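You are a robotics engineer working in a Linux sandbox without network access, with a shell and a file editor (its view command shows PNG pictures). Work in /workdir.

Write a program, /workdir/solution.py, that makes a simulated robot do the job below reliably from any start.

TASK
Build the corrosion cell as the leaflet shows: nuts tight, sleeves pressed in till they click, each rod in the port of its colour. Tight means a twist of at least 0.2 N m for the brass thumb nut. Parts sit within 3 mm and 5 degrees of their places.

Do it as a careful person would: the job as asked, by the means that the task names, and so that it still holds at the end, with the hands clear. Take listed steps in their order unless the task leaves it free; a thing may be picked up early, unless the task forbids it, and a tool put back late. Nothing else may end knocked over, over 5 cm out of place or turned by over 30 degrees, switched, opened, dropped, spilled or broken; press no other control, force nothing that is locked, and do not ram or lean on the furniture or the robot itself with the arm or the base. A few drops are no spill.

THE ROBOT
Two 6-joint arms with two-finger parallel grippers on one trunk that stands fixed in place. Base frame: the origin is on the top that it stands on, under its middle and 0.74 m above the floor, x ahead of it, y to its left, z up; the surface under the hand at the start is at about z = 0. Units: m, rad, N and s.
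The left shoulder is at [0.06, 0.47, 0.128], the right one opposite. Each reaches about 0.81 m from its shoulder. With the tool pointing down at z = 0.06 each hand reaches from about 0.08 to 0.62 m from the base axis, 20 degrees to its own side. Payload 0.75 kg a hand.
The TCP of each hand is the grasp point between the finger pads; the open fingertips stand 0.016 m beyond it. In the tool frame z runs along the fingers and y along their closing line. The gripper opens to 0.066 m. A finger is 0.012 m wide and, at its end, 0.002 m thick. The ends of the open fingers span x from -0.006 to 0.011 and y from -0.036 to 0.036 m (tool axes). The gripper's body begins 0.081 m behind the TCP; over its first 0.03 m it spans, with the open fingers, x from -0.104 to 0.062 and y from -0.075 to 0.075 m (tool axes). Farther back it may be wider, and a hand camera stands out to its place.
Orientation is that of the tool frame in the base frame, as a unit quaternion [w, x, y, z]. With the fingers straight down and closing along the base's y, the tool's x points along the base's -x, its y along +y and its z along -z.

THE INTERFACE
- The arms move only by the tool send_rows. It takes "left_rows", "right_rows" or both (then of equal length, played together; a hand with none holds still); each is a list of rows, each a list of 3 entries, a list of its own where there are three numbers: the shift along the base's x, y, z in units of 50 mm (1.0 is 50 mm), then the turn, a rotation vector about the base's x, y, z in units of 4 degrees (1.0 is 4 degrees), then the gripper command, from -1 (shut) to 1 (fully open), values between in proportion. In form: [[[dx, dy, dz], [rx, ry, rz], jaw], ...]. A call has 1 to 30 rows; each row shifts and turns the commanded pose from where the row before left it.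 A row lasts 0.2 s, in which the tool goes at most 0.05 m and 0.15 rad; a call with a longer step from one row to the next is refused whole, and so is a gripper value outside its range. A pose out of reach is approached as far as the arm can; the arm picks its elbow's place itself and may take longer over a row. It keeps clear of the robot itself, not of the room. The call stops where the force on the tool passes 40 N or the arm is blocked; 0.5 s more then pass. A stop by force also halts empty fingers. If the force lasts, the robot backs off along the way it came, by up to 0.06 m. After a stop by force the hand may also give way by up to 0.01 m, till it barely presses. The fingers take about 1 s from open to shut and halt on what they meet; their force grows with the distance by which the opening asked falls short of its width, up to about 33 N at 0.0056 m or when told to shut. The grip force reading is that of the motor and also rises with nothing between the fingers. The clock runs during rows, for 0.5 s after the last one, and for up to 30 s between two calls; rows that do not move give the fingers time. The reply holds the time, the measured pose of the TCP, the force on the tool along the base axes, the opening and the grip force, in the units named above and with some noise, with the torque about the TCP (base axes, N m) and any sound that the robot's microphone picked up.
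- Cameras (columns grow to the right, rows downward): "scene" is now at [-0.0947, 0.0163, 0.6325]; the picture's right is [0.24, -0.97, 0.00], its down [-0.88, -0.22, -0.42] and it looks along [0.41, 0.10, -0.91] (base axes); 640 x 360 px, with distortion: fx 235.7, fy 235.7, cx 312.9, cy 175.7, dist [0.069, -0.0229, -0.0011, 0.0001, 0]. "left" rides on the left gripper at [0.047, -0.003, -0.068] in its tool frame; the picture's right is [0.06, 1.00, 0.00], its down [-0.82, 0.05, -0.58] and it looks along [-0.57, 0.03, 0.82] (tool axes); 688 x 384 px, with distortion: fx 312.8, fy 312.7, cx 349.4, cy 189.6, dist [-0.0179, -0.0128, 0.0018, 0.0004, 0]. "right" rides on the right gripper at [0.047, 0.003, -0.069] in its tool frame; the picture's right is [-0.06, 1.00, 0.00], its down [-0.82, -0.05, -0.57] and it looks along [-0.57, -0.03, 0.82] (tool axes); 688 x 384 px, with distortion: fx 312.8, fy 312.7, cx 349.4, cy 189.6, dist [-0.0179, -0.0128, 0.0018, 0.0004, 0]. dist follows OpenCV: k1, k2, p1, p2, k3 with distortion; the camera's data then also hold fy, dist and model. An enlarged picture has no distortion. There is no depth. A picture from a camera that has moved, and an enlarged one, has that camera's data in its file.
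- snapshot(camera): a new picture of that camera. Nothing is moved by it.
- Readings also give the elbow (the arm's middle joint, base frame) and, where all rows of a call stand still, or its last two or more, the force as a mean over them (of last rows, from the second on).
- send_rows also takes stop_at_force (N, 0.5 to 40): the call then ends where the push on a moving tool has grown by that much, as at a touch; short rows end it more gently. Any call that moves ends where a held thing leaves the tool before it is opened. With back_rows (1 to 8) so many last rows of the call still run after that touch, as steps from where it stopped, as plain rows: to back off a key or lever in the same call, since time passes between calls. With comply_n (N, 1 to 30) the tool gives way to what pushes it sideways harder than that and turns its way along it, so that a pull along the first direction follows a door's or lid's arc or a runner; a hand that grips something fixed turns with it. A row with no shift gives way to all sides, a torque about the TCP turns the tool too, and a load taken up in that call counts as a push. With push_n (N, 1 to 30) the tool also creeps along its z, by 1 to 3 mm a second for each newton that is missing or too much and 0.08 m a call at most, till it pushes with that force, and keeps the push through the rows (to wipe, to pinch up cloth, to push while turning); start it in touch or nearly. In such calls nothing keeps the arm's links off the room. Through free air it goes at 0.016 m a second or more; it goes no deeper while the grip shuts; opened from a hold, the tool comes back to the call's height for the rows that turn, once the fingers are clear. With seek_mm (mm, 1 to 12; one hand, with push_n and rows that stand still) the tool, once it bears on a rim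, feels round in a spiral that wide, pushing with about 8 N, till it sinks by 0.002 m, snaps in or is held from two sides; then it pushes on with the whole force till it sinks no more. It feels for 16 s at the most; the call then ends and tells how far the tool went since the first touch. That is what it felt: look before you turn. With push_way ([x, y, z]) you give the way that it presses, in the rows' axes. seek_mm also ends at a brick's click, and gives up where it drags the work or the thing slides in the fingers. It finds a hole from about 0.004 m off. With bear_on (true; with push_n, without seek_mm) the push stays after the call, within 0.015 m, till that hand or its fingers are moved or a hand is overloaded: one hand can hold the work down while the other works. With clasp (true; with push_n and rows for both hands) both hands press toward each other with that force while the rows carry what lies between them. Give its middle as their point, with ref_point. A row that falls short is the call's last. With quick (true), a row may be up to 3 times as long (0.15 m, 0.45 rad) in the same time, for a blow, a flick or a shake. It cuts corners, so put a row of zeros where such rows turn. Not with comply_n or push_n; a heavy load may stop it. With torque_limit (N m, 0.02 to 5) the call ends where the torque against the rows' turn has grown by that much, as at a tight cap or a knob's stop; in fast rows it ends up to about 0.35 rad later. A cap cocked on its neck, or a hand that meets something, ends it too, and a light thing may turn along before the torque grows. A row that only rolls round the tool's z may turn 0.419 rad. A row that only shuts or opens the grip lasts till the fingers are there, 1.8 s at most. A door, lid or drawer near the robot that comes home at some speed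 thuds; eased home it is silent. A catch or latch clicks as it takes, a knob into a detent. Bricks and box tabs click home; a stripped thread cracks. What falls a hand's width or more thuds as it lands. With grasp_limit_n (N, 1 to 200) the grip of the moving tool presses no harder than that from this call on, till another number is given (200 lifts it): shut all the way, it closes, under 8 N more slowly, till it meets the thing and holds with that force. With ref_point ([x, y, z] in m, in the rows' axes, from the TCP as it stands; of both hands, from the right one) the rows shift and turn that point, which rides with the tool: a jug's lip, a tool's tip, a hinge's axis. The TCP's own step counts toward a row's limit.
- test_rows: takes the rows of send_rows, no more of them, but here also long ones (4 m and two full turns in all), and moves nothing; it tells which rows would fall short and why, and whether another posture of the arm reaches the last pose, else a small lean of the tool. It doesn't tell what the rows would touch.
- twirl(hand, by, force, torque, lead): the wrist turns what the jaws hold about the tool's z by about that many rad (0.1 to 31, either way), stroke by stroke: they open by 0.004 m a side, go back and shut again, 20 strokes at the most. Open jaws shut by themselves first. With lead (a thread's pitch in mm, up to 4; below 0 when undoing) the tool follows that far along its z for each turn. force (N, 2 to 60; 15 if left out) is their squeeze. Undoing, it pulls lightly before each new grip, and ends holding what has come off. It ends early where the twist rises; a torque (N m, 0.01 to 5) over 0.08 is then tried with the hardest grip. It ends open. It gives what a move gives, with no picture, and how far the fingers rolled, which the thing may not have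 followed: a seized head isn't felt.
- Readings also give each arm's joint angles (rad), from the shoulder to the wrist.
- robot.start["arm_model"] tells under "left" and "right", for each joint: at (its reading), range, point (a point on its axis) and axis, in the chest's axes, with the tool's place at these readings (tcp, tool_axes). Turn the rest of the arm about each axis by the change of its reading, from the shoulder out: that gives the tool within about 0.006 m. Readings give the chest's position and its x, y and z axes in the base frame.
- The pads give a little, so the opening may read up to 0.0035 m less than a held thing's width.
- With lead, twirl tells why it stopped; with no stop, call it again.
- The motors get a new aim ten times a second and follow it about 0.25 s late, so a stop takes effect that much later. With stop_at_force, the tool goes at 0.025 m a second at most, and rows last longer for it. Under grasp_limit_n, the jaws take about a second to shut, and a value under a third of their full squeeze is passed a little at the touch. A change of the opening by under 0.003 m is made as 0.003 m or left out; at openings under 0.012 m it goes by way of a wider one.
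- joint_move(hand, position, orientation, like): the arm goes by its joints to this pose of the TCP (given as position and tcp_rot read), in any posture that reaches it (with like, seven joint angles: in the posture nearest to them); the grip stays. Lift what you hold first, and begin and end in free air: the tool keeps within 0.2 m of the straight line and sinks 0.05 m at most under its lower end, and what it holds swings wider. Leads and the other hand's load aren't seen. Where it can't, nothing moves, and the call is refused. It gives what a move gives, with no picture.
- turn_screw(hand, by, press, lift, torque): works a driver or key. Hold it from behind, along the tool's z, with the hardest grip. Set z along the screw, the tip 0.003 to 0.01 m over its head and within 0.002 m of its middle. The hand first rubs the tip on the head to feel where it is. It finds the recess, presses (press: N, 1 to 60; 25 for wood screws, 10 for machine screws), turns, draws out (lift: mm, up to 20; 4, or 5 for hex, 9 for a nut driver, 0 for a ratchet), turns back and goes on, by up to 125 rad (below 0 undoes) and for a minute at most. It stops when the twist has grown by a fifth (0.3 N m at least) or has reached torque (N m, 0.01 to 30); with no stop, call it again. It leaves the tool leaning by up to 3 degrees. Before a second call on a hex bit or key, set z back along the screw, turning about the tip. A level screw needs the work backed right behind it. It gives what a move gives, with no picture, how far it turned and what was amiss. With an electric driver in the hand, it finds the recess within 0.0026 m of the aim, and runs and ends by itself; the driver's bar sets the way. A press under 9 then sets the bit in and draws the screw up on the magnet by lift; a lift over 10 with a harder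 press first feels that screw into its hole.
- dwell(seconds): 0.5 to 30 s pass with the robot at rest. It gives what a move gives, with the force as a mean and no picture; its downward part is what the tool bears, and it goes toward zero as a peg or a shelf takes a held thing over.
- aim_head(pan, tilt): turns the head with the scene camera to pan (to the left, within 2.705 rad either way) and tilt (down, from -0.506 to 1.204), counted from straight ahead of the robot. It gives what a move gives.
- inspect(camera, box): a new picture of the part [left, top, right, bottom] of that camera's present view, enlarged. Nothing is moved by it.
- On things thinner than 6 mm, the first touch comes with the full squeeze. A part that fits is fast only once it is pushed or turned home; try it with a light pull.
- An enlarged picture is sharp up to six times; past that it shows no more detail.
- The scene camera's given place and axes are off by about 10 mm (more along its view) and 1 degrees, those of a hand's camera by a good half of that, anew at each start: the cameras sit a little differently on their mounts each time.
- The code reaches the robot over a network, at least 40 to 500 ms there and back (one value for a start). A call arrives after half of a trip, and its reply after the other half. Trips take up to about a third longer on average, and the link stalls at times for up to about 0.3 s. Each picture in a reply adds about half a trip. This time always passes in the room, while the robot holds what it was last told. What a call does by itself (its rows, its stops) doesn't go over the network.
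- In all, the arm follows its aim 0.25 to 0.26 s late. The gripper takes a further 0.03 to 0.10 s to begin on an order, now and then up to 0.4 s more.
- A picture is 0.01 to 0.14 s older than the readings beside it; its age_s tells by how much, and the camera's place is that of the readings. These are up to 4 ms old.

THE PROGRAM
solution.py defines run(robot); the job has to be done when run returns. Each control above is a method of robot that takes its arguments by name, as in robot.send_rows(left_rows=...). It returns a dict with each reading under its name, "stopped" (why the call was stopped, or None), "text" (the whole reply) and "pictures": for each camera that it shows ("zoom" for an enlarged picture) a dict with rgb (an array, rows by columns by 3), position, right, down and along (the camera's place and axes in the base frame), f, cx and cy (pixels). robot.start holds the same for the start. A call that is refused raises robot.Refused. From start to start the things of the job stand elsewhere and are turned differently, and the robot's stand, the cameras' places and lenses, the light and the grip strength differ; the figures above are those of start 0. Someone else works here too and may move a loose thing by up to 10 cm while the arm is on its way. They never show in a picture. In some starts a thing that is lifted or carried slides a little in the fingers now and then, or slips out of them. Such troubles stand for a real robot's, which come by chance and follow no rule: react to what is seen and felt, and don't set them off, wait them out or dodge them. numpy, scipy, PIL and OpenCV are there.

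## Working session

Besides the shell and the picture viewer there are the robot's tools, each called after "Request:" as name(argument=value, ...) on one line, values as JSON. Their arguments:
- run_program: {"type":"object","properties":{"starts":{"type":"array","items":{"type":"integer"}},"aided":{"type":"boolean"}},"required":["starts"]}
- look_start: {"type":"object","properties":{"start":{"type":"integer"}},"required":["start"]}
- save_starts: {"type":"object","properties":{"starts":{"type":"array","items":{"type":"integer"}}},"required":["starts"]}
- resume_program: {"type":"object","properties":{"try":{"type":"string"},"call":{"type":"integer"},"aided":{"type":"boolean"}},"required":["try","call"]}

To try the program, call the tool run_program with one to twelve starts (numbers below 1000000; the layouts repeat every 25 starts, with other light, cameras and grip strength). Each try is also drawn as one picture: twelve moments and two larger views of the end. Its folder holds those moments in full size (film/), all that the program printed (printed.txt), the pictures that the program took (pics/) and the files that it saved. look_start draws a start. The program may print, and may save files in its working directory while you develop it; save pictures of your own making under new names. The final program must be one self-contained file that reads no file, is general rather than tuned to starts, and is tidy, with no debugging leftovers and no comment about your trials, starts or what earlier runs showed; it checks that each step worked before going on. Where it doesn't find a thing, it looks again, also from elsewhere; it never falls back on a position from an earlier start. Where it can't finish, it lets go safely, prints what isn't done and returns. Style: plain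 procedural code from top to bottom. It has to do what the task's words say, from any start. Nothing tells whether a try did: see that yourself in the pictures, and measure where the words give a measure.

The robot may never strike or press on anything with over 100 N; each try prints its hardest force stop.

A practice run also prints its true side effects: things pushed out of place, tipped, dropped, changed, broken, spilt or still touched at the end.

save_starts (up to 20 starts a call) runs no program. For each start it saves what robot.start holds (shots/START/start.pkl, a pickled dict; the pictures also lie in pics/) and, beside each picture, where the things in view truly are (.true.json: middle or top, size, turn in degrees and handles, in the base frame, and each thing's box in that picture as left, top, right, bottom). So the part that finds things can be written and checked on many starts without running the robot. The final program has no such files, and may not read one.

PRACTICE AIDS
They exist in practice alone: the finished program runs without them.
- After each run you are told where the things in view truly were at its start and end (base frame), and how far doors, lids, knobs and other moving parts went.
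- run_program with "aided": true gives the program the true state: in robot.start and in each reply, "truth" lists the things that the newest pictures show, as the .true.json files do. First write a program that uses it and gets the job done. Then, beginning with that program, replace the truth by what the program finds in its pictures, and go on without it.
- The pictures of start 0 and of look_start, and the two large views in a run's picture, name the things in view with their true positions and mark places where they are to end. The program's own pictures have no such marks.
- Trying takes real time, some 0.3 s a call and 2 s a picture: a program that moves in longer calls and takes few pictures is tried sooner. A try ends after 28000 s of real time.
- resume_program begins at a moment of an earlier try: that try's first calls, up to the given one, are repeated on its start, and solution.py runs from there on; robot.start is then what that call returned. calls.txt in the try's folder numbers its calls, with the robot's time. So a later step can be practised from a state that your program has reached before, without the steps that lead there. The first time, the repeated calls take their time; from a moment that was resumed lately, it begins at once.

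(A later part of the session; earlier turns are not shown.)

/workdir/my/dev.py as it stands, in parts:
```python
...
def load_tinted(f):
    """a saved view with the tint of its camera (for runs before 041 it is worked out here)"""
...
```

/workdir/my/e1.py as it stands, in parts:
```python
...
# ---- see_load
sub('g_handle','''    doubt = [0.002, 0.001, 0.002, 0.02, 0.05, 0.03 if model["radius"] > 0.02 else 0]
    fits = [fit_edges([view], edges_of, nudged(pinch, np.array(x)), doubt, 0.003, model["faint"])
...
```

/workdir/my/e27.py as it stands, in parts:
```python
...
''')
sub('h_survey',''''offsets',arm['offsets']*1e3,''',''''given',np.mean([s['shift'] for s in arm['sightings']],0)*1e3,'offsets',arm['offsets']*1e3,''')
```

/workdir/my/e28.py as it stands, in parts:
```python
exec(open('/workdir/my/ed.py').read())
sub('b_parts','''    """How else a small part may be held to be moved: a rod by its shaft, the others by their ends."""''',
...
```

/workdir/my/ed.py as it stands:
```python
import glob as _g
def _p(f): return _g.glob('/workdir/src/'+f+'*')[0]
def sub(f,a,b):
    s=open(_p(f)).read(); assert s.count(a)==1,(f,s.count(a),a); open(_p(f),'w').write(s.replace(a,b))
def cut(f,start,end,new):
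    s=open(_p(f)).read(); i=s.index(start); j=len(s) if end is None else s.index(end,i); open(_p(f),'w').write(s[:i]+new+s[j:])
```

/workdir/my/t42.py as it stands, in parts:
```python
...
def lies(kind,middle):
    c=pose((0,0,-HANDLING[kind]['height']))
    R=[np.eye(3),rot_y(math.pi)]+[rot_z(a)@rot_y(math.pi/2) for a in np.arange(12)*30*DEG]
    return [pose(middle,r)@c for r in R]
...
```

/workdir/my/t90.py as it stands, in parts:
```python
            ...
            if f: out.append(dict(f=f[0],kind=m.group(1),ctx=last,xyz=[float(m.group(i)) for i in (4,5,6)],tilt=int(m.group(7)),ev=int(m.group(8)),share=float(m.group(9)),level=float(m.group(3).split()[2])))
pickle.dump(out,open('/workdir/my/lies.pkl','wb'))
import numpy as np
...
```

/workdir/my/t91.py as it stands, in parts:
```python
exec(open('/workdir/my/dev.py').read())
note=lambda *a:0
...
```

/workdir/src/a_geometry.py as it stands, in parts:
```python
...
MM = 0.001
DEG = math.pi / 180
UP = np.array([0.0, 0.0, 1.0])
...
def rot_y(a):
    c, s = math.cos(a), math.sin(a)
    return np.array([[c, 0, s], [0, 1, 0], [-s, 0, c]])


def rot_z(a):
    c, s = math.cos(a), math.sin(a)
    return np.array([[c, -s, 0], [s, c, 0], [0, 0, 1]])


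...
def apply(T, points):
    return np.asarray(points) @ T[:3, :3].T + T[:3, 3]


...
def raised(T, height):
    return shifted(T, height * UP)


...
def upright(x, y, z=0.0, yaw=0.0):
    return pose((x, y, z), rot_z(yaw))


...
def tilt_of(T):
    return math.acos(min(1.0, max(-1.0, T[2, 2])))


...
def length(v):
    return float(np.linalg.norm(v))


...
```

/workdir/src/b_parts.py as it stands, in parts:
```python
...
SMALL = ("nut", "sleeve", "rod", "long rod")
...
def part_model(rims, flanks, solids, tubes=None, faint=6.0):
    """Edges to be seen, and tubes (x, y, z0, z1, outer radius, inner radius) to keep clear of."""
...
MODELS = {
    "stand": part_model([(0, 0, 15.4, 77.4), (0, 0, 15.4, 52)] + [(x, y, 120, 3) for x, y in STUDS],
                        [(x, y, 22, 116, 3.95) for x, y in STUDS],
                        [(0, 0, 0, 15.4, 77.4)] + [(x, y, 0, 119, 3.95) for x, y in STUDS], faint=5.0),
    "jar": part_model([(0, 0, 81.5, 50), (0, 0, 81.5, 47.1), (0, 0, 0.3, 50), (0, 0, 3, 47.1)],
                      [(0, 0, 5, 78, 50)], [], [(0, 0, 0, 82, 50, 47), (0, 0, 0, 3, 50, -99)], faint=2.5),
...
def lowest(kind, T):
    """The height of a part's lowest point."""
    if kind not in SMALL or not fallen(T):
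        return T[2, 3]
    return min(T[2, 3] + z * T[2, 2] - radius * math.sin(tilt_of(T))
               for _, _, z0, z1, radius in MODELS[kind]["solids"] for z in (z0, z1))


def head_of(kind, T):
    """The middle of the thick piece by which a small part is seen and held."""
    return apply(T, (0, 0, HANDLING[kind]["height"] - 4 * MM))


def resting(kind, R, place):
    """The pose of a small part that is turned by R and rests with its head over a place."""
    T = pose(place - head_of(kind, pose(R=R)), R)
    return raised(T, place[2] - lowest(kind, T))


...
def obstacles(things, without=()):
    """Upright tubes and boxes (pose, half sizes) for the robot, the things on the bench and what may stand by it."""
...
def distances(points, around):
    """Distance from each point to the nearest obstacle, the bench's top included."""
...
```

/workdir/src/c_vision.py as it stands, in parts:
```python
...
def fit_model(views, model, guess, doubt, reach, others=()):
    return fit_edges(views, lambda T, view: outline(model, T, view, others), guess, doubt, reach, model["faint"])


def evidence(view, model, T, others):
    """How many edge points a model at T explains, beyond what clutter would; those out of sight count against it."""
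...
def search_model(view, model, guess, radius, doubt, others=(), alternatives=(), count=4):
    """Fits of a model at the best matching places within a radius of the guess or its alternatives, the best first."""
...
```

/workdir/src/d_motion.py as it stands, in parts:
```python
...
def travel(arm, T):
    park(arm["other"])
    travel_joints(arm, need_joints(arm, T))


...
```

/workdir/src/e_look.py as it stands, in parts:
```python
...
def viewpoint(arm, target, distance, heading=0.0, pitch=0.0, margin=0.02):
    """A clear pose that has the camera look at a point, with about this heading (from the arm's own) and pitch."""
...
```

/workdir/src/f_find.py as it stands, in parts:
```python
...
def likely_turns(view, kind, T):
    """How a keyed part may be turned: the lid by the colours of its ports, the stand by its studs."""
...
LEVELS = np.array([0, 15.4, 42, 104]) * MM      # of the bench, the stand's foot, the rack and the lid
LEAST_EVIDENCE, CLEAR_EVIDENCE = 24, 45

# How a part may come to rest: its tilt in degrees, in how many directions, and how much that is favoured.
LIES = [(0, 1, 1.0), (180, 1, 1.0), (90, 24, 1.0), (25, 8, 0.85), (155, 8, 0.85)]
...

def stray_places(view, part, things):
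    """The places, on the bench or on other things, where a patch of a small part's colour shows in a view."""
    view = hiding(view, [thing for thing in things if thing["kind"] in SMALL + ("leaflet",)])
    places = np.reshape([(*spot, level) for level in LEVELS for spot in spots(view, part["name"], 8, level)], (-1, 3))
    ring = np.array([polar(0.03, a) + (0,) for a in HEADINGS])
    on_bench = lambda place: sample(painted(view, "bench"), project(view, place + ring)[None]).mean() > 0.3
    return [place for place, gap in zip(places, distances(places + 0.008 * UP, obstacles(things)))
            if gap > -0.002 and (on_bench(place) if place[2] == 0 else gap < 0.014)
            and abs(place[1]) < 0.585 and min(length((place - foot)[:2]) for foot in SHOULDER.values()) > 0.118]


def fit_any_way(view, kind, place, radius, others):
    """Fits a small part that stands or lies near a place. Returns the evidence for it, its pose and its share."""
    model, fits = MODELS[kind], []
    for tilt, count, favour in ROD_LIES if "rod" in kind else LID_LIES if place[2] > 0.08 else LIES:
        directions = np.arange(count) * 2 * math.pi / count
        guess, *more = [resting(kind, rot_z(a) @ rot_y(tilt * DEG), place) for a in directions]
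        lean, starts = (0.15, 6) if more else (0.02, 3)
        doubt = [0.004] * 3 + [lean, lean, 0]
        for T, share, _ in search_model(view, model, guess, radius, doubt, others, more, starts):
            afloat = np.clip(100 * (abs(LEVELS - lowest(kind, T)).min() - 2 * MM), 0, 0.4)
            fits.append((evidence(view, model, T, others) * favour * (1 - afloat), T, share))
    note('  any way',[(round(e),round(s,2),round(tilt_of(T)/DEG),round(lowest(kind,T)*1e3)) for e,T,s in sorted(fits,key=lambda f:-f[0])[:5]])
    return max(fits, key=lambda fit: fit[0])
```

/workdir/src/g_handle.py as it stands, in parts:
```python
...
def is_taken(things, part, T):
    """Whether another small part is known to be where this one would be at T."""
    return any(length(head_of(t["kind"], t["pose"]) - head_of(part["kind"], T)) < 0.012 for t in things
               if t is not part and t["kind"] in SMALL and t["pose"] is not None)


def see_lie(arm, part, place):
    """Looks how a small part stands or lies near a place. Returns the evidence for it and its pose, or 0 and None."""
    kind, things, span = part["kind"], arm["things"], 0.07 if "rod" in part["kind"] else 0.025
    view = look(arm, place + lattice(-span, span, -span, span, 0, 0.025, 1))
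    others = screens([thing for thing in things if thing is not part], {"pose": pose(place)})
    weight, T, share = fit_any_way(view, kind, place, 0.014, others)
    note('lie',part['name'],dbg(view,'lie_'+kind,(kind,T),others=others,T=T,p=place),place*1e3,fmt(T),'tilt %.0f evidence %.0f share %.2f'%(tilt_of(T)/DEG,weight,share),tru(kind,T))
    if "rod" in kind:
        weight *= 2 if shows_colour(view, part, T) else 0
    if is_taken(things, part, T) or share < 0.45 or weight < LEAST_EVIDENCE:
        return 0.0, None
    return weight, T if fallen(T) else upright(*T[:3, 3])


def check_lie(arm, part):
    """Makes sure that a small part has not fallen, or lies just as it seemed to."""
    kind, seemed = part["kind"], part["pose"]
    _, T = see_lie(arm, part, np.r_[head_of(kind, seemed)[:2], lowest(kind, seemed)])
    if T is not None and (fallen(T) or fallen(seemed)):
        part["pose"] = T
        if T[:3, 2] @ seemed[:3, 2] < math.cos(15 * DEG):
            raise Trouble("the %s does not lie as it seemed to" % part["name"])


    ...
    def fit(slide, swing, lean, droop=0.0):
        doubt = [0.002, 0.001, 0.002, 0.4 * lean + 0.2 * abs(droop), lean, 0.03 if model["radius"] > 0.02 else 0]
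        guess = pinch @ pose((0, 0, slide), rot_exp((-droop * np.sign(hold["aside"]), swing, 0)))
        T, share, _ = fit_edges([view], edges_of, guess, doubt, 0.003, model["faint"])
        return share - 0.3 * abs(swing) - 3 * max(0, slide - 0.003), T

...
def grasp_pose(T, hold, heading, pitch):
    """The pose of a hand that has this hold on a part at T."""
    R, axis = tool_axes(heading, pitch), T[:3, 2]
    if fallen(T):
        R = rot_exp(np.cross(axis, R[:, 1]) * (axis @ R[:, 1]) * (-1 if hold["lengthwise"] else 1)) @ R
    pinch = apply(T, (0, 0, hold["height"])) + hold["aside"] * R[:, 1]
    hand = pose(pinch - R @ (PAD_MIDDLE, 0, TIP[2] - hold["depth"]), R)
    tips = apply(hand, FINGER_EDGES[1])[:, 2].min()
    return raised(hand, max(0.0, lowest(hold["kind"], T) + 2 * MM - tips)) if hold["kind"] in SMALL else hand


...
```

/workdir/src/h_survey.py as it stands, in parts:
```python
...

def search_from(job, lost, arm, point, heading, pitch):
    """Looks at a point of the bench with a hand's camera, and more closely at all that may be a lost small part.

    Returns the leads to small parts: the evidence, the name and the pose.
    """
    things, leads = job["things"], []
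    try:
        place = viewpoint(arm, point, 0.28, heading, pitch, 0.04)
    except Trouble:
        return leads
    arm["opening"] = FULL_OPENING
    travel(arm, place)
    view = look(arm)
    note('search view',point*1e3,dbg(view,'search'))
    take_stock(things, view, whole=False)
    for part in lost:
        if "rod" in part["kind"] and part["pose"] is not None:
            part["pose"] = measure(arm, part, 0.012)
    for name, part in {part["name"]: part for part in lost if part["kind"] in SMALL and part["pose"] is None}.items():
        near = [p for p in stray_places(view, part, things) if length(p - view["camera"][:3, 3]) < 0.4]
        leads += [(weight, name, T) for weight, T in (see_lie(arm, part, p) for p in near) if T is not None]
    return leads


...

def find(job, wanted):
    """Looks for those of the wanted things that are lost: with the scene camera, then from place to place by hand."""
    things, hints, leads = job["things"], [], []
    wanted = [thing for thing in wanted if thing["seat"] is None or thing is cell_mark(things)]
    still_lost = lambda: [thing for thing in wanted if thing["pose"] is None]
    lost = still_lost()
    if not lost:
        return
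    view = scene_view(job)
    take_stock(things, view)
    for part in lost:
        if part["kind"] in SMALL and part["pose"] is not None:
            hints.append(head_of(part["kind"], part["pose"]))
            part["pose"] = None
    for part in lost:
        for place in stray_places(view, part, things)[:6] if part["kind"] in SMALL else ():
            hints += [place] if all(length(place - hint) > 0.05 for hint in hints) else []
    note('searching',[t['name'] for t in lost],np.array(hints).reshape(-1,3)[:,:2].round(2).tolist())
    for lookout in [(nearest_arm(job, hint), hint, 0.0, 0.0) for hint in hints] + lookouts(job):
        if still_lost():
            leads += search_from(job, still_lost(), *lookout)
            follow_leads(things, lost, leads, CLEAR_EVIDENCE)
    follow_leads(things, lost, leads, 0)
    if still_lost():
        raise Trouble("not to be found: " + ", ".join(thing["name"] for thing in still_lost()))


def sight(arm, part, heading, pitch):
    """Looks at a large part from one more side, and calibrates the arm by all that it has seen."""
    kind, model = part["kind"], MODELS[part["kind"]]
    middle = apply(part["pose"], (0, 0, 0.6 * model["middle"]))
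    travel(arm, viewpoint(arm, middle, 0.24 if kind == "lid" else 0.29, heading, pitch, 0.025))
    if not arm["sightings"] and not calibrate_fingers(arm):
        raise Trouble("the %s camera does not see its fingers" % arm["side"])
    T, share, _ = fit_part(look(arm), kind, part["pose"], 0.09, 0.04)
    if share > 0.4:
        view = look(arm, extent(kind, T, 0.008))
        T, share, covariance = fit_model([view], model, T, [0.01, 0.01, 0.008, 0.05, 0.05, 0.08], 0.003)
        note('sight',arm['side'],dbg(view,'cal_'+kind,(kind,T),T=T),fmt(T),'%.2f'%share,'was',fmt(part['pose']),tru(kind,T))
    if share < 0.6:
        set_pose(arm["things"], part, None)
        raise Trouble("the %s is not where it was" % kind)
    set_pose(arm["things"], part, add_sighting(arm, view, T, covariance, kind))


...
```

View /workdir/my/a.png

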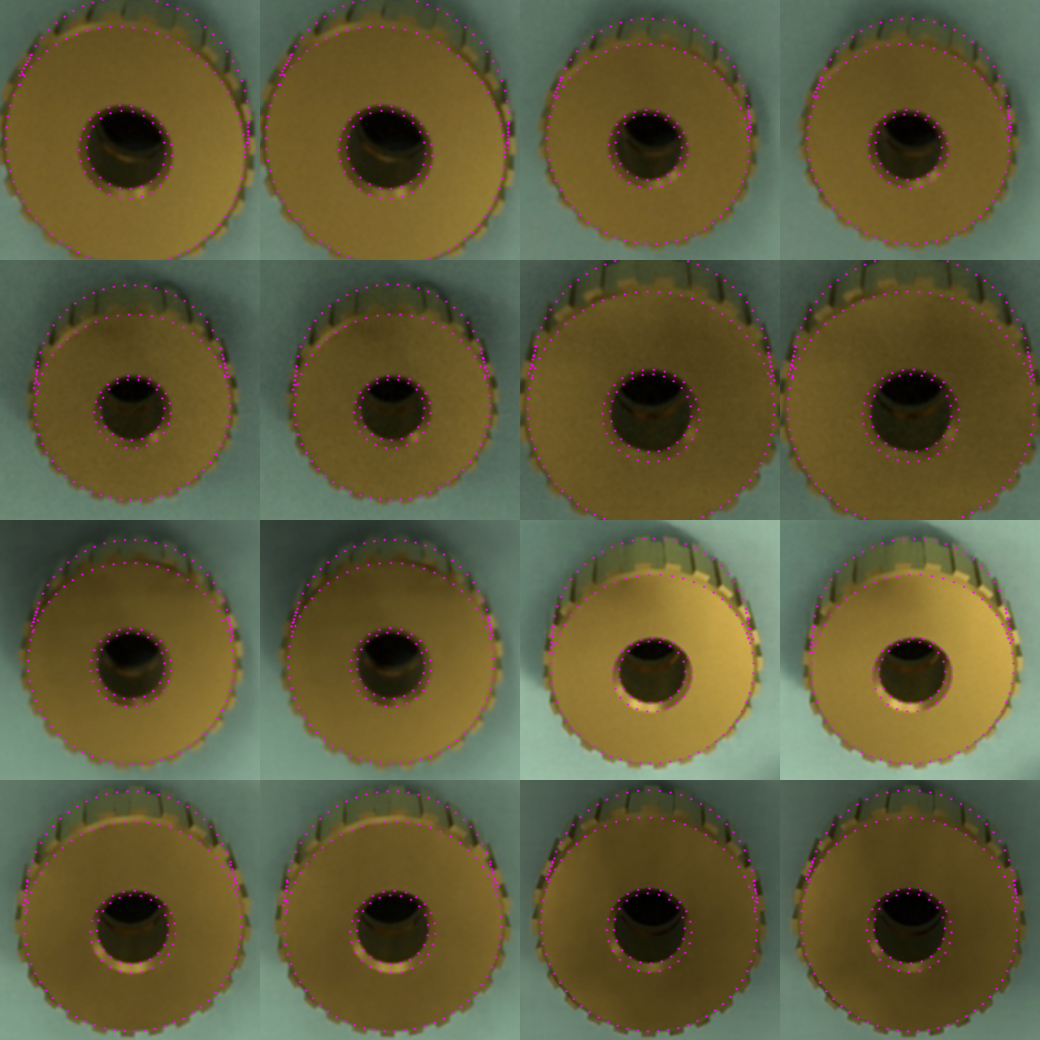

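```bash
cd /workdir; cat > my/e29.py <<'E'
exec(open('/workdir/my/ed.py').read())
cut('f_find','# How a part may come to rest','def stray_places','''# How a part may come to rest: its tilt in degrees, in how many directions, how much that is favoured,
# and the doubt along its own x and z, in mm.
FLAT_LIES = [(0, 1, 1.0, 4, 1), (180, 1, 1.0, 4, 1), (90, 24, 1.0, 1.5, 4)]
PROPPED_LIES = [(25, 8, 0.85, 4, 4), (155, 8, 0.85, 4, 4)]
PORT_LIES = [(65, 18, 0.85, 4, 4)]
ROD_LIES = [(88, 36, 1.0, 4, 4), (75, 36, 1.0, 4, 4), (100, 36, 1.0, 4, 4), (60, 36, 0.85, 4, 4)]


def ways_to_rest(things, part, place):
    """The lies that a small part may have at a place; it leans only where something can prop it up."""
    if "rod" in part["kind"]:
        return ROD_LIES
    alone = place[2] < 0.004 and distances(place[None] + 0.008 * UP, obstacles(things, [part]))[0] > 0.025
    return FLAT_LIES + ([] if alone else PROPPED_LIES) + (PORT_LIES if place[2] > 0.08 else [])


def place_under(kind, T):
    """The place, on the surface that it rests on, under a small part's head."""
    low = lowest(kind, T)
    level = LEVELS[abs(LEVELS - low).argmin()]
    return np.r_[head_of(kind, T)[:2], level if abs(level - low) < 0.007 else low]


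''')
sub('f_find','''    return [place for place, gap in zip(places, distances(places + 0.008 * UP, obstacles(things)))
''','''    large = obstacles([thing for thing in things if thing["kind"] not in SMALL])
    return [place for place, gap in zip(places, distances(places + 0.008 * UP, large))
''')
cut('f_find','def fit_any_way','            afloat','''def fit_any_way(view, kind, place, lies, others):
    """Fits a small part that stands or lies near a place. Returns the evidence for it, its pose and its share."""
    model, fits = MODELS[kind], []
    for tilt, count, favour, across, along in lies:
        directions = np.arange(count) * 2 * math.pi / count
        guess, *more = [resting(kind, rot_z(a) @ rot_y(tilt * DEG), place) for a in directions]
        lean, starts = (0.15, 6) if more else (0.02, 3)
        doubt = [across * MM, 0.004, along * MM, lean, lean, 0]
        for T, share, _ in search_model(view, model, guess, 0.014, doubt, others, more, starts):
''')
sub('g_handle','fit_any_way(view, kind, place, 0.014, others)','fit_any_way(view, kind, place, ways_to_rest(things, part, place), others)')
sub('g_handle','''    kind, seemed = part["kind"], part["pose"]
    _, T = see_lie(arm, part, np.r_[head_of(kind, seemed)[:2], lowest(kind, seemed)])
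''','''    seemed = part["pose"]
    _, T = see_lie(arm, part, place_under(part["kind"], seemed))
''')
sub('g_handle','''    return raised(hand, max(0.0, lowest(hold["kind"], T) + 2 * MM - tips)) if hold["kind"] in SMALL else hand
''','''    floor = max(0.0, lowest(hold["kind"], T)) + 2 * MM
    return raised(hand, max(0.0, floor - tips)) if hold["kind"] in SMALL else hand
''')
sub('h_survey','''def search_from(job''','''def look_closer(arm, weight, part, T):
    """Follows up a weak lead to a small part from nearer by, if the hand can get there."""
    place = place_under(part["kind"], T)
    try:
        nearer = viewpoint(arm, place, 0.14, 0.7, 0.0, 0.03)
    except Trouble:
        return weight, part, T
    travel(arm, nearer)
    note('closer')
    weight, T = see_lie(arm, part, place)
    return weight, part, T


def search_from(job''')
sub('h_survey','the evidence, the name and the pose','the evidence, the part and the pose')
cut('h_survey','    for name, part in {part["name"]: part','def find(','''    for part in {part["name"]: part for part in lost if part["kind"] in SMALL and part["pose"] is None}.values():
        near = [p for p in stray_places(view, part, things) if length(p - view["camera"][:3, 3]) < 0.4]
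        leads += [(weight, part, T) for weight, T in (see_lie(arm, part, p) for p in near) if T is not None]
    if all(weight < CLEAR_EVIDENCE for weight, _, _ in leads):
        leads = [look_closer(arm, *lead) for lead in leads]
    return leads


def follow_leads(things, lost, leads, least):
    """Gives lost parts the poses of the best leads that have at least this much evidence."""
    for weight, like, T in sorted(leads, key=lambda lead: -lead[0]):
        part = next((part for part in lost if part["name"] == like["name"] and part["pose"] is None), None)
        if part is not None and weight >= least and not is_taken(things, part, T):
            part["pose"] = T


''')
sub('h_survey','follow_leads(things, lost, leads, 0)','follow_leads(things, lost, leads, LEAST_EVIDENCE)')
sub('h_survey','''        T, share, covariance = fit_model([view], model, T, [0.01, 0.01, 0.008, 0.05, 0.05, 0.08], 0.003)
''','''        fits = [fit_model([view], model, T @ upright(0, 0, 0, turn), [0.01, 0.01, 0.008, 0.05, 0.05, 0.08], 0.003)
                for turn in [0.0] + likely_turns(view, kind, T)]
        T, share, covariance = max(fits, key=lambda fit: fit[1])
''')
E
python3 my/e29.py; cat > my/t92.py <<'E'
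exec(open('/workdir/my/dev.py').read())
note=lambda *a:0
import multiprocessing as mp
cv2.setNumThreads(1)
A=pickle.load(open('/workdir/my/lies.pkl','rb'))
A=[o for i,o in enumerate(A) if o['f'][14:17]>='046' and (o['ctx']=='plan' and (o['kind']=='nut' and (i%2 or o['ev']<70) or i%6==0 or o['ev']<82 or o['tilt']>5) or o['ctx']=='search' and o['ev']>18)]
def go(o):
    v=load_tinted(o['f']); p=v['p'].copy(); lv=LEVELS[abs(LEVELS-p[2]).argmin()]; p[2]=lv if abs(lv-p[2])<0.007 else p[2]
    near=p[2]>0.004 or any(math.hypot(*(apply(S,(x,y,0))-p)[:2])-r<0.025 for so,S in v['others'] for x,y,z0,z1,r in so)
    e,T,s=fit_any_way(v,o['kind'],p,FLAT_LIES+(PROPPED_LIES if near else [])+(PORT_LIES if p[2]>.08 else []),v['others'])
    return dict(o,ev2=round(e),tilt2=round(tilt_of(T)/DEG),share2=s,low2=lowest(o['kind'],T)*1e3)
print(len(A))
with mp.Pool(2) as P: R=P.map(go,A,4)
pickle.dump(R,open('/workdir/my/lies2.pkl','wb'))
for kind in ('nut','sleeve'):
    a=[o for o in R if o['kind']==kind and o['ctx']=='plan' and o['ev']>0]
    print(kind,len(a),np.percentile([o['ev'] for o in a],[1,5,10,25,50,90]),np.percentile([o['ev2'] for o in a],[1,5,10,25,50,90]))
for o in R:
    if o['ctx']=='search' and max(o['ev'],o['ev2'])>=24 or o['ctx']=='plan' and o['ev']>0 and (o['tilt']>5 or o['tilt2']>5 or o['ev2']<o['ev']-25):
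        print(o['ctx'][0],o['f'][14:].replace('dbg/','').replace('_lie_',' ').replace('.pkl','').replace('_start',''),'L%d'%o['level'],o['tilt'],o['ev'],'>',o['tilt2'],o['ev2'],'%.2f %.0f'%(o['share2'],o['low2']),end=' | ')
E
time python3 my/t92.py
```

```text
281
nut 123 [ 36.   46.1  53.   74.5  92.  118. ] [ 36.88  51.    55.    74.5   90.   117.6 ]
sleeve 66 [ 52.7  72.   78.   84.5  96.  120.5] [ 36.6  63.5  66.   77.5  95.5 117.5]
p 04664/058 nut L0 6 67 > 1 51 0.61 -0 | s 04665/034 sleeve L0 0 113 > 0 114 0.90 -0 | s 04669/075 nut L104 1 37 > 1 24 0.57 105 | s 04669/076 nut L104 1 34 > 1 21 0.59 105 | s 04669/089 nut L104 21 48 > 21 44 0.66 107 | s 04669/090 nut L104 0 49 > 2 52 0.66 105 | s 04669/091 nut L104 1 41 > 7 32 0.60 107 | s 04669/092 nut L104 180 22 > 179 28 0.59 103 | s 04669/101 nut L104 0 55 > 1 72 0.70 105 | s 04669/102 nut L104 180 30 > 179 26 0.62 103 | s 04675/092 sleeve L0 0 99 > 0 98 0.89 1 | p 04677/111 sleeve L0 7 82 > 0 66 1.00 -0 | s 04677/116 sleeve L0 0 94 > 0 93 0.90 0 | s 04677/117 sleeve L0 0 88 > 0 88 0.89 0 | p 04677/118 sleeve L0 7 84 > 0 65 0.96 -0 | p 04981/124 sleeve L0 7 81 > 0 77 0.99 1 | p 04982/075 sleeve L0 6 81 > 0 70 0.99 2 | p 04986/077 sleeve L0 8 79 > 1 69 0.93 0 | p 04989/050 nut L0 8 60 > 1 54 0.60 1 | s 04990/034 sleeve L0 0 110 > 0 109 0.91 -0 | s 055225/115 sleeve L0 0 83 > 0 81 0.91 -0 | s 055226/082 sleeve L0 88 36 > 88 35 0.59 0 | s 055226/113 sleeve L0 87 41 > 87 36 0.57 1 | s 055226/115 sleeve L42 73 27 > 73 32 0.50 46 | s 055226/205 sleeve L104 82 33 > 82 37 0.66 105 | p 055226/343 sleeve L1 89 41 > 90 38 0.54 0 | p 055226/347 sleeve L0 89 80 > 89 81 0.78 0 | p 055227/116 sleeve L0 7 86 > 0 67 1.00 -0 | p 055230/080 sleeve L0 7 90 > 1 73 0.96 1 | p 05531/086 sleeve L0 7 90 > 0 85 0.95 1 | s 05537/067 nut L0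 0 62 > 1 67 0.74 -0 | p 05537/070 nut L-1 10 102 > 0 101 0.96 -1 | s 05537/124 nut L104 179 28 > 180 9 0.52 104 | s 05537/142 nut L104 180 33 > 176 17 0.62 107 | s 05537/163 nut L104 85 29 > 85 27 0.99 104 | s 05537/176 nut L104 180 25 > 180 20 0.50 104 | s 05537/182 nut L104 179 33 > 179 14 0.57 103 | s 05537/199 nut L104 180 78 > 179 74 0.72 104 | p 05537/204 nut L105 179 17 > 180 35 0.65 102 | p 05537/208 nut L0 92 115 > 90 99 0.73 1 | s 05537/373 sleeve L104 17 54 > 17 49 0.80 103 | s 05537/374 sleeve L104 17 64 > 17 59 0.84 103 | p 05537/376 sleeve L103 17 62 > 18 59 0.78 103 | s 05537/443 sleeve L104 80 41 > 80 39 0.61 106 | s 05537/444 sleeve L104 80 29 > 80 24 0.59 106 | s 05537/448 sleeve L104 78 48 > 78 45 0.88 103 | s 05537/483 sleeve L104 80 26 > 79 25 0.59 106 | s 05537/497 sleeve L104 80 34 > 80 35 0.60 106 | s 05537/498 sleeve L104 80 24 > 80 45 0.57 106 | s 05537/509 sleeve L104 79 54 > 79 38 0.63 105 | s 05537/562 sleeve L104 80 25 > 80 21 0.58 106 | s 05537/563 sleeve L104 80 44 > 80 45 0.61 106 | s 05537/568 sleeve L104 78 49 > 78 42 0.89 102 | s 05537/606 sleeve L104 78 34 > 78 26 0.68 107 | s 05537/622 sleeve L104 80 53 > 80 64 0.60 106 | s 05537/674 sleeve L104 81 52 > 81 63 0.62 106 | s 05537/675 sleeve L104 80 36 > 80 52 0.64 106 | s 05537/723 sleeve L104 80 44 > 81 50 0.63 106 | s 05537/724 sleeve L104 80 42 > 80 45 0.59 106 | s 05537/728 sleeve L104 78 51 > 78 44 0.87 102 | s 05537/763 sleeve L104 80 19 > 80 27 0.58 107 | s 05537/779 sleeve L104 80 39 > 80 58 0.64 106 | s 05537/780 sleeve L104 80 63 > 80 54 0.61 106 | s 05537/821 sleeve L104 80 39 > 80 34 0.59 106 | s 05537/822 sleeve L104 80 32 > 80 46 0.62 106 | s 05537/827 sleeve L104 78 50 > 78 45 0.88 102 | s 05539/063 nut L0 1 93 > 1 100 0.81 -1 | s 05539/065 nut L0 80 36 > 80 37 0.58 1 |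 p 05539/101 sleeve L0 7 59 > 0 34 0.78 -0 | p 05542/048 nut L0 7 118 > 0 94 0.95 -0 | s 05594/067 sleeve L42 73 26 > 73 26 0.51 45 | s 05594/068 sleeve L42 73 24 > 73 27 0.54 46 | s 05594/103 sleeve L0 0 91 > 0 86 0.81 -0 | s 05594/132 nut L0 0 88 > 0 84 0.84 -0 | s 05594/165 nut L0 180 56 > 180 63 0.69 -1 | p 05594/174 nut L-3 180 52 > 179 60 0.68 -0 | p 05594/178 nut L0 90 63 > 90 51 0.68 -1 | p 05594/246 sleeve L0 6 78 > 0 66 1.00 2 | s 057129/066 nut L0 0 115 > 0 117 0.86 0 | p 057129/067 nut L0 16 52 > 1 96 0.81 0 | p 057129/069 nut L0 16 53 > 0 55 0.71 -0 | p 057136/075 sleeve L0 8 78 > 1 73 0.95 0 | p 057177/113 sleeve L0 7 83 > 0 66 0.96 -0 | s 057228/044 nut L0 180 56 > 179 47 0.62 0 | p 057228/063 nut L0 179 67 > 179 70 0.64 1 | s 057228/067 nut L0 1 44 > 179 42 0.63 -0 | s 057228/068 nut L0 1 40 > 1 49 0.61 0 | s 057228/097 nut L104 180 26 > 1 4 0.45 103 | s 057228/116 nut L104 178 24 > 179 29 0.62 102 | s 057228/135 nut L0 0 29 > 1 32 0.66 -0 | s 057228/224 nut L0 180 44 > 0 32 0.68 -0 | s 057228/251 nut L104 80 30 > 80 30 0.49 102 | s 057228/287 nut L15 82 40 > 95 -42 0.28 14 | p 057228/302 nut L1 179 54 > 180 40 0.61 0 | p 057228/303 nut L6 179 38 > 179 58 0.60 -0 | p 057228/308 nut L1 179 88 > 180 91 0.76 -1 | p 057228/310 nut L-4 179 36 > 179 65 0.60 -0 | p 057228/314 nut L0 89 53 > 90 54 0.65 -1 | p 057228/318 nut L0 22 38 > 1 46 0.66 -0 | s 057229/042 nut L0 0 83 > 0 83 0.85 0 | s 057231/078 sleeve L0 89 33 > 89 32 0.68 0 | s 057231/186 sleeve L104 89 36 > 89 35 0.94 104 | s 057231/212 sleeve L0 89 31 > 89 39 0.60 0 | s 057231/296 sleeve L0 89 37 > 89 37 0.69 0 | s 057231/315 sleeve L42 14 27 > 14 28 0.82 46 | s 057231/430 sleeve L0 89 30 > 89 29 0.60 0 | p 057231/557 sleeve L0 91 78 > 91 65 0.66 0 | p 057231/561 sleeve L0 90 132 > 90 132 0.94 0 | p 057232/076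 sleeve L0 7 81 > 1 74 0.98 2 | p 05737/102 sleeve L0 9 71 > 0 63 0.91 0 | p 05743/056 nut L0 9 94 > 0 82 0.80 2 | 
real	5m36.731s
user	10m17.694s
sys	0m40.713s
```

```bash
cd /workdir; cat > my/t93.py <<'E'
exec(open('/workdir/my/dev.py').read())
note=lambda *a:0
F=['057_start228/dbg/%03d'%i for i in (44,63,67,68,135,224,302,303,308,310)]+['055_start94/dbg/165','055_start94/dbg/174','040_start63/dbg/152','040_start63/dbg/156','055_start37/dbg/199','055_start37/dbg/204']
U=['057_start129/dbg/067','057_start129/dbg/069','057_start228/dbg/318','057_start228/dbg/320','057_start137/dbg/066','057_start231/dbg/038','055_start226/dbg/039','046_start76/dbg/038','055_start39/dbg/063','057_start229/dbg/042']
m0=MODELS['nut']
def mk(face,zf,sil,zs,hub=8.1,h1=4.9,h2=4.1): return part_model([(0,0,zs,sil),(0,0,zf,face),(0,0,0,hub),(0,0,0,h1),(0,0,.8,h2)],[(0,0,5.5,14,13.4)],[(0,0,4.5,15,13.0),(0,0,0,4.5,8)])
V={'old':m0,'a':mk(13,4.2,13.5,15),'b':mk(12.8,4.2,13.5,14.7),'c':mk(13,3.8,13.5,15),'d':mk(13,4.2,13.5,15,7.8,5.1,4.3),'e':mk(13,4.6,13.5,15,8.0,5.0,4.2)}
def best(v,m,p,t): return max(round(evidence(v,m,T,v['others'])) for T,s,_ in search_model(v,m,resting('nut',rot_y(t*DEG),p),0.014,[.004,.004,.001,.02,.02,0],v['others'],(),3))
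print(list(V))
for f in F+U:
    try: v=load_tinted('/workdir/runs/'+f+'_lie_nut.pkl')
    except Exception as e: continue
    p=v['p'].copy(); p[2]=LEVELS[abs(LEVELS-p[2]).argmin()]
    print(f.ljust(24),'up',best(v,m0,p,0),'down',[best(v,m,p,180) for m in V.values()])
E
python3 my/t93.py
```

```text
['old', 'a', 'b', 'c', 'd', 'e']
057_start228/dbg/044     up 43 down [47, 23, 8, 6, -5, 19]
057_start228/dbg/063     up -14 down [70, 79, 76, 76, 127, 90]
057_start228/dbg/067     up 41 down [42, 5, -5, 11, -21, -3]
057_start228/dbg/068     up 49 down [47, 17, -18, 31, -10, 6]
057_start228/dbg/135     up 32 down [12, 33, 28, 18, 46, 28]
057_start228/dbg/224     up 32 down [23, 13, 2, 19, 40, 10]
057_start228/dbg/302     up 33 down [40, 23, -1, 32, -4, 13]
057_start228/dbg/303     up -43 down [58, 71, 25, 35, 111, 74]
057_start228/dbg/308     up 63 down [91, 103, 98, 88, 127, 116]
057_start228/dbg/310     up -54 down [65, 39, 74, 60, 70, 83]
055_start94/dbg/165      up 63 down [63, 81, 46, 64, 102, 92]
055_start94/dbg/174      up 30 down [60, 66, 53, 58, 96, 79]
055_start37/dbg/199      up 57 down [74, 55, 72, 72, 76, 22]
055_start37/dbg/204      up -17 down [35, 36, 25, 38, 43, 39]
057_start129/dbg/067     up 96 down [-5, -55, -59, -63, -42, -63]
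057_start129/dbg/069     up 55 down [-36, -48, -50, -22, -21, -24]
057_start228/dbg/318     up 46 down [-38, -45, -35, -43, -19, -39]
057_start228/dbg/320     up 36 down [-63, -73, -72, -76, -73, -72]
057_start137/dbg/066     up 61 down [-17, -41, -42, -38, -47, -47]
057_start231/dbg/038     up 61 down [-43, -47, -52, -36, -41, -51]
055_start226/dbg/039     up 51 down [-47, -51, -61, -49, -59, -56]
046_start76/dbg/038      up 61 down [-31, -51, -51, -44, -39, -47]
055_start39/dbg/063      up 100 down [25, 24, -40, 27, 22, 18]
057_start229/dbg/042     up 83 down [2, -12, -16, -8, 7, -27]
```

```bash
cd /workdir; ls; wc -l src/*; cat build.sh; ls runs 2>/dev/null | tail -20; diff -r src my/backup/src_057 | head -250
```

```text
__pycache__
build.sh
my
pics
runs
shots
solution.py
src
start0
   168 src/a_geometry.py
   237 src/b_parts.py
   266 src/c_vision.py
   293 src/d_motion.py
   158 src/e_look.py
   289 src/f_find.py
   418 src/g_handle.py
   211 src/h_survey.py
   346 src/i_steps.py
   109 src/z_main.py
  2495 total
#!/bin/bash
# build.sh dev [extra main]  -> development build;  build.sh final -> final program
cd /workdir
join() { for f in src/[a-z]_*.py; do sed -e :a -e '/^\n*$/{$d;N;ba' -e '}' "$f"; echo; echo; done | sed -e :a -e '/^\n*$/{$d;N;ba' -e '}'; }
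if [ "$1" = final ]; then join | grep -vE '^\s*note\(' > solution.py; else shift; (join; echo; cat my/z_hooks.py "$@") > solution.py; fi
python3 -m py_compile solution.py && echo built $(wc -l < solution.py)
055_start229
055_start230
055_start31
055_start37
055_start39
055_start42
055_start93
055_start94
057_start129
057_start136
057_start137
057_start177
057_start228
057_start229
057_start231
057_start232
057_start233
057_start37
057_start39
057_start43
diff -r src/f_find.py my/backup/src_057/f_find.py
242,262c242,245
< # How a part may come to rest: its tilt in degrees, in how many directions, how much that is favoured,
< # and the doubt along its own x and z, in mm.
< FLAT_LIES = [(0, 1, 1.0, 4, 1), (180, 1, 1.0, 4, 1), (90, 24, 1.0, 1.5, 4)]
< PROPPED_LIES = [(25, 8, 0.85, 4, 4), (155, 8, 0.85, 4, 4)]
< PORT_LIES = [(65, 18, 0.85, 4, 4)]
< ROD_LIES = [(88, 36, 1.0, 4, 4), (75, 36, 1.0, 4, 4), (100, 36, 1.0, 4, 4), (60, 36, 0.85, 4, 4)]
< 
< 
< def ways_to_rest(things, part, place):
<     """The lies that a small part may have at a place; it leans only where something can prop it up."""
<     if "rod" in part["kind"]:
<         return ROD_LIES
<     alone = place[2] < 0.004 and distances(place[None] + 0.008 * UP, obstacles(things, [part]))[0] > 0.025
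<     return FLAT_LIES + ([] if alone else PROPPED_LIES) + (PORT_LIES if place[2] > 0.08 else [])
< 
< 
< def place_under(kind, T):
<     """The place, on the surface that it rests on, under a small part's head."""
<     low = lowest(kind, T)
<     level = LEVELS[abs(LEVELS - low).argmin()]
<     return np.r_[head_of(kind, T)[:2], level if abs(level - low) < 0.007 else low]
---
> # How a part may come to rest: its tilt in degrees, in how many directions, and how much that is favoured.
> LIES = [(0, 1, 1.0), (180, 1, 1.0), (90, 24, 1.0), (25, 8, 0.85), (155, 8, 0.85)]
> LID_LIES = LIES + [(65, 18, 0.85)]
> ROD_LIES = [(88, 36, 1.0), (75, 36, 1.0), (100, 36, 1.0), (60, 36, 0.85)]
271,272c254
<     large = obstacles([thing for thing in things if thing["kind"] not in SMALL])
<     return [place for place, gap in zip(places, distances(places + 0.008 * UP, large))
---
>     return [place for place, gap in zip(places, distances(places + 0.008 * UP, obstacles(things)))
277c259
< def fit_any_way(view, kind, place, lies, others):
---
> def fit_any_way(view, kind, place, radius, others):
280c262
<     for tilt, count, favour, across, along in lies:
---
>     for tilt, count, favour in ROD_LIES if "rod" in kind else LID_LIES if place[2] > 0.08 else LIES:
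284,285c266,267
<         doubt = [across * MM, 0.004, along * MM, lean, lean, 0]
<         for T, share, _ in search_model(view, model, guess, 0.014, doubt, others, more, starts):
---
>         doubt = [0.004] * 3 + [lean, lean, 0]
>         for T, share, _ in search_model(view, model, guess, radius, doubt, others, more, starts):
diff -r src/g_handle.py my/backup/src_057/g_handle.py
45c45
<     weight, T, share = fit_any_way(view, kind, place, ways_to_rest(things, part, place), others)
---
>     weight, T, share = fit_any_way(view, kind, place, 0.014, others)
56,57c56,57
<     seemed = part["pose"]
<     _, T = see_lie(arm, part, place_under(part["kind"], seemed))
---
>     kind, seemed = part["kind"], part["pose"]
>     _, T = see_lie(arm, part, np.r_[head_of(kind, seemed)[:2], lowest(kind, seemed)])
118,119c118
<     floor = max(0.0, lowest(hold["kind"], T)) + 2 * MM
<     return raised(hand, max(0.0, floor - tips)) if hold["kind"] in SMALL else hand
---
>     return raised(hand, max(0.0, lowest(hold["kind"], T) + 2 * MM - tips)) if hold["kind"] in SMALL else hand
diff -r src/h_survey.py my/backup/src_057/h_survey.py
37,49d36
< def look_closer(arm, weight, part, T):
<     """Follows up a weak lead to a small part from nearer by, if the hand can get there."""
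<     place = place_under(part["kind"], T)
<     try:
<         nearer = viewpoint(arm, place, 0.14, 0.7, 0.0, 0.03)
<     except Trouble:
<         return weight, part, T
<     travel(arm, nearer)
<     note('closer')
<     weight, T = see_lie(arm, part, place)
<     return weight, part, T
< 
< 
53c40
<     Returns the leads to small parts: the evidence, the part and the pose.
---
>     Returns the leads to small parts: the evidence, the name and the pose.
68c55
<     for part in {part["name"]: part for part in lost if part["kind"] in SMALL and part["pose"] is None}.values():
---
>     for name, part in {part["name"]: part for part in lost if part["kind"] in SMALL and part["pose"] is None}.items():
70,72c57
<         leads += [(weight, part, T) for weight, T in (see_lie(arm, part, p) for p in near) if T is not None]
<     if all(weight < CLEAR_EVIDENCE for weight, _, _ in leads):
<         leads = [look_closer(arm, *lead) for lead in leads]
---
>         leads += [(weight, name, T) for weight, T in (see_lie(arm, part, p) for p in near) if T is not None]
78,79c63,64
<     for weight, like, T in sorted(leads, key=lambda lead: -lead[0]):
<         part = next((part for part in lost if part["name"] == like["name"] and part["pose"] is None), None)
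---
>     for weight, name, T in sorted(leads, key=lambda lead: -lead[0]):
>         part = next((part for part in lost if part["name"] == name and part["pose"] is None), None)
106c91
<     follow_leads(things, lost, leads, LEAST_EVIDENCE)
---
>     follow_leads(things, lost, leads, 0)
121,123c106
<         fits = [fit_model([view], model, T @ upright(0, 0, 0, turn), [0.01, 0.01, 0.008, 0.05, 0.05, 0.08], 0.003)
<                 for turn in [0.0] + likely_turns(view, kind, T)]
<         T, share, covariance = max(fits, key=lambda fit: fit[1])
---
>         T, share, covariance = fit_model([view], model, T, [0.01, 0.01, 0.008, 0.05, 0.05, 0.08], 0.003)
```

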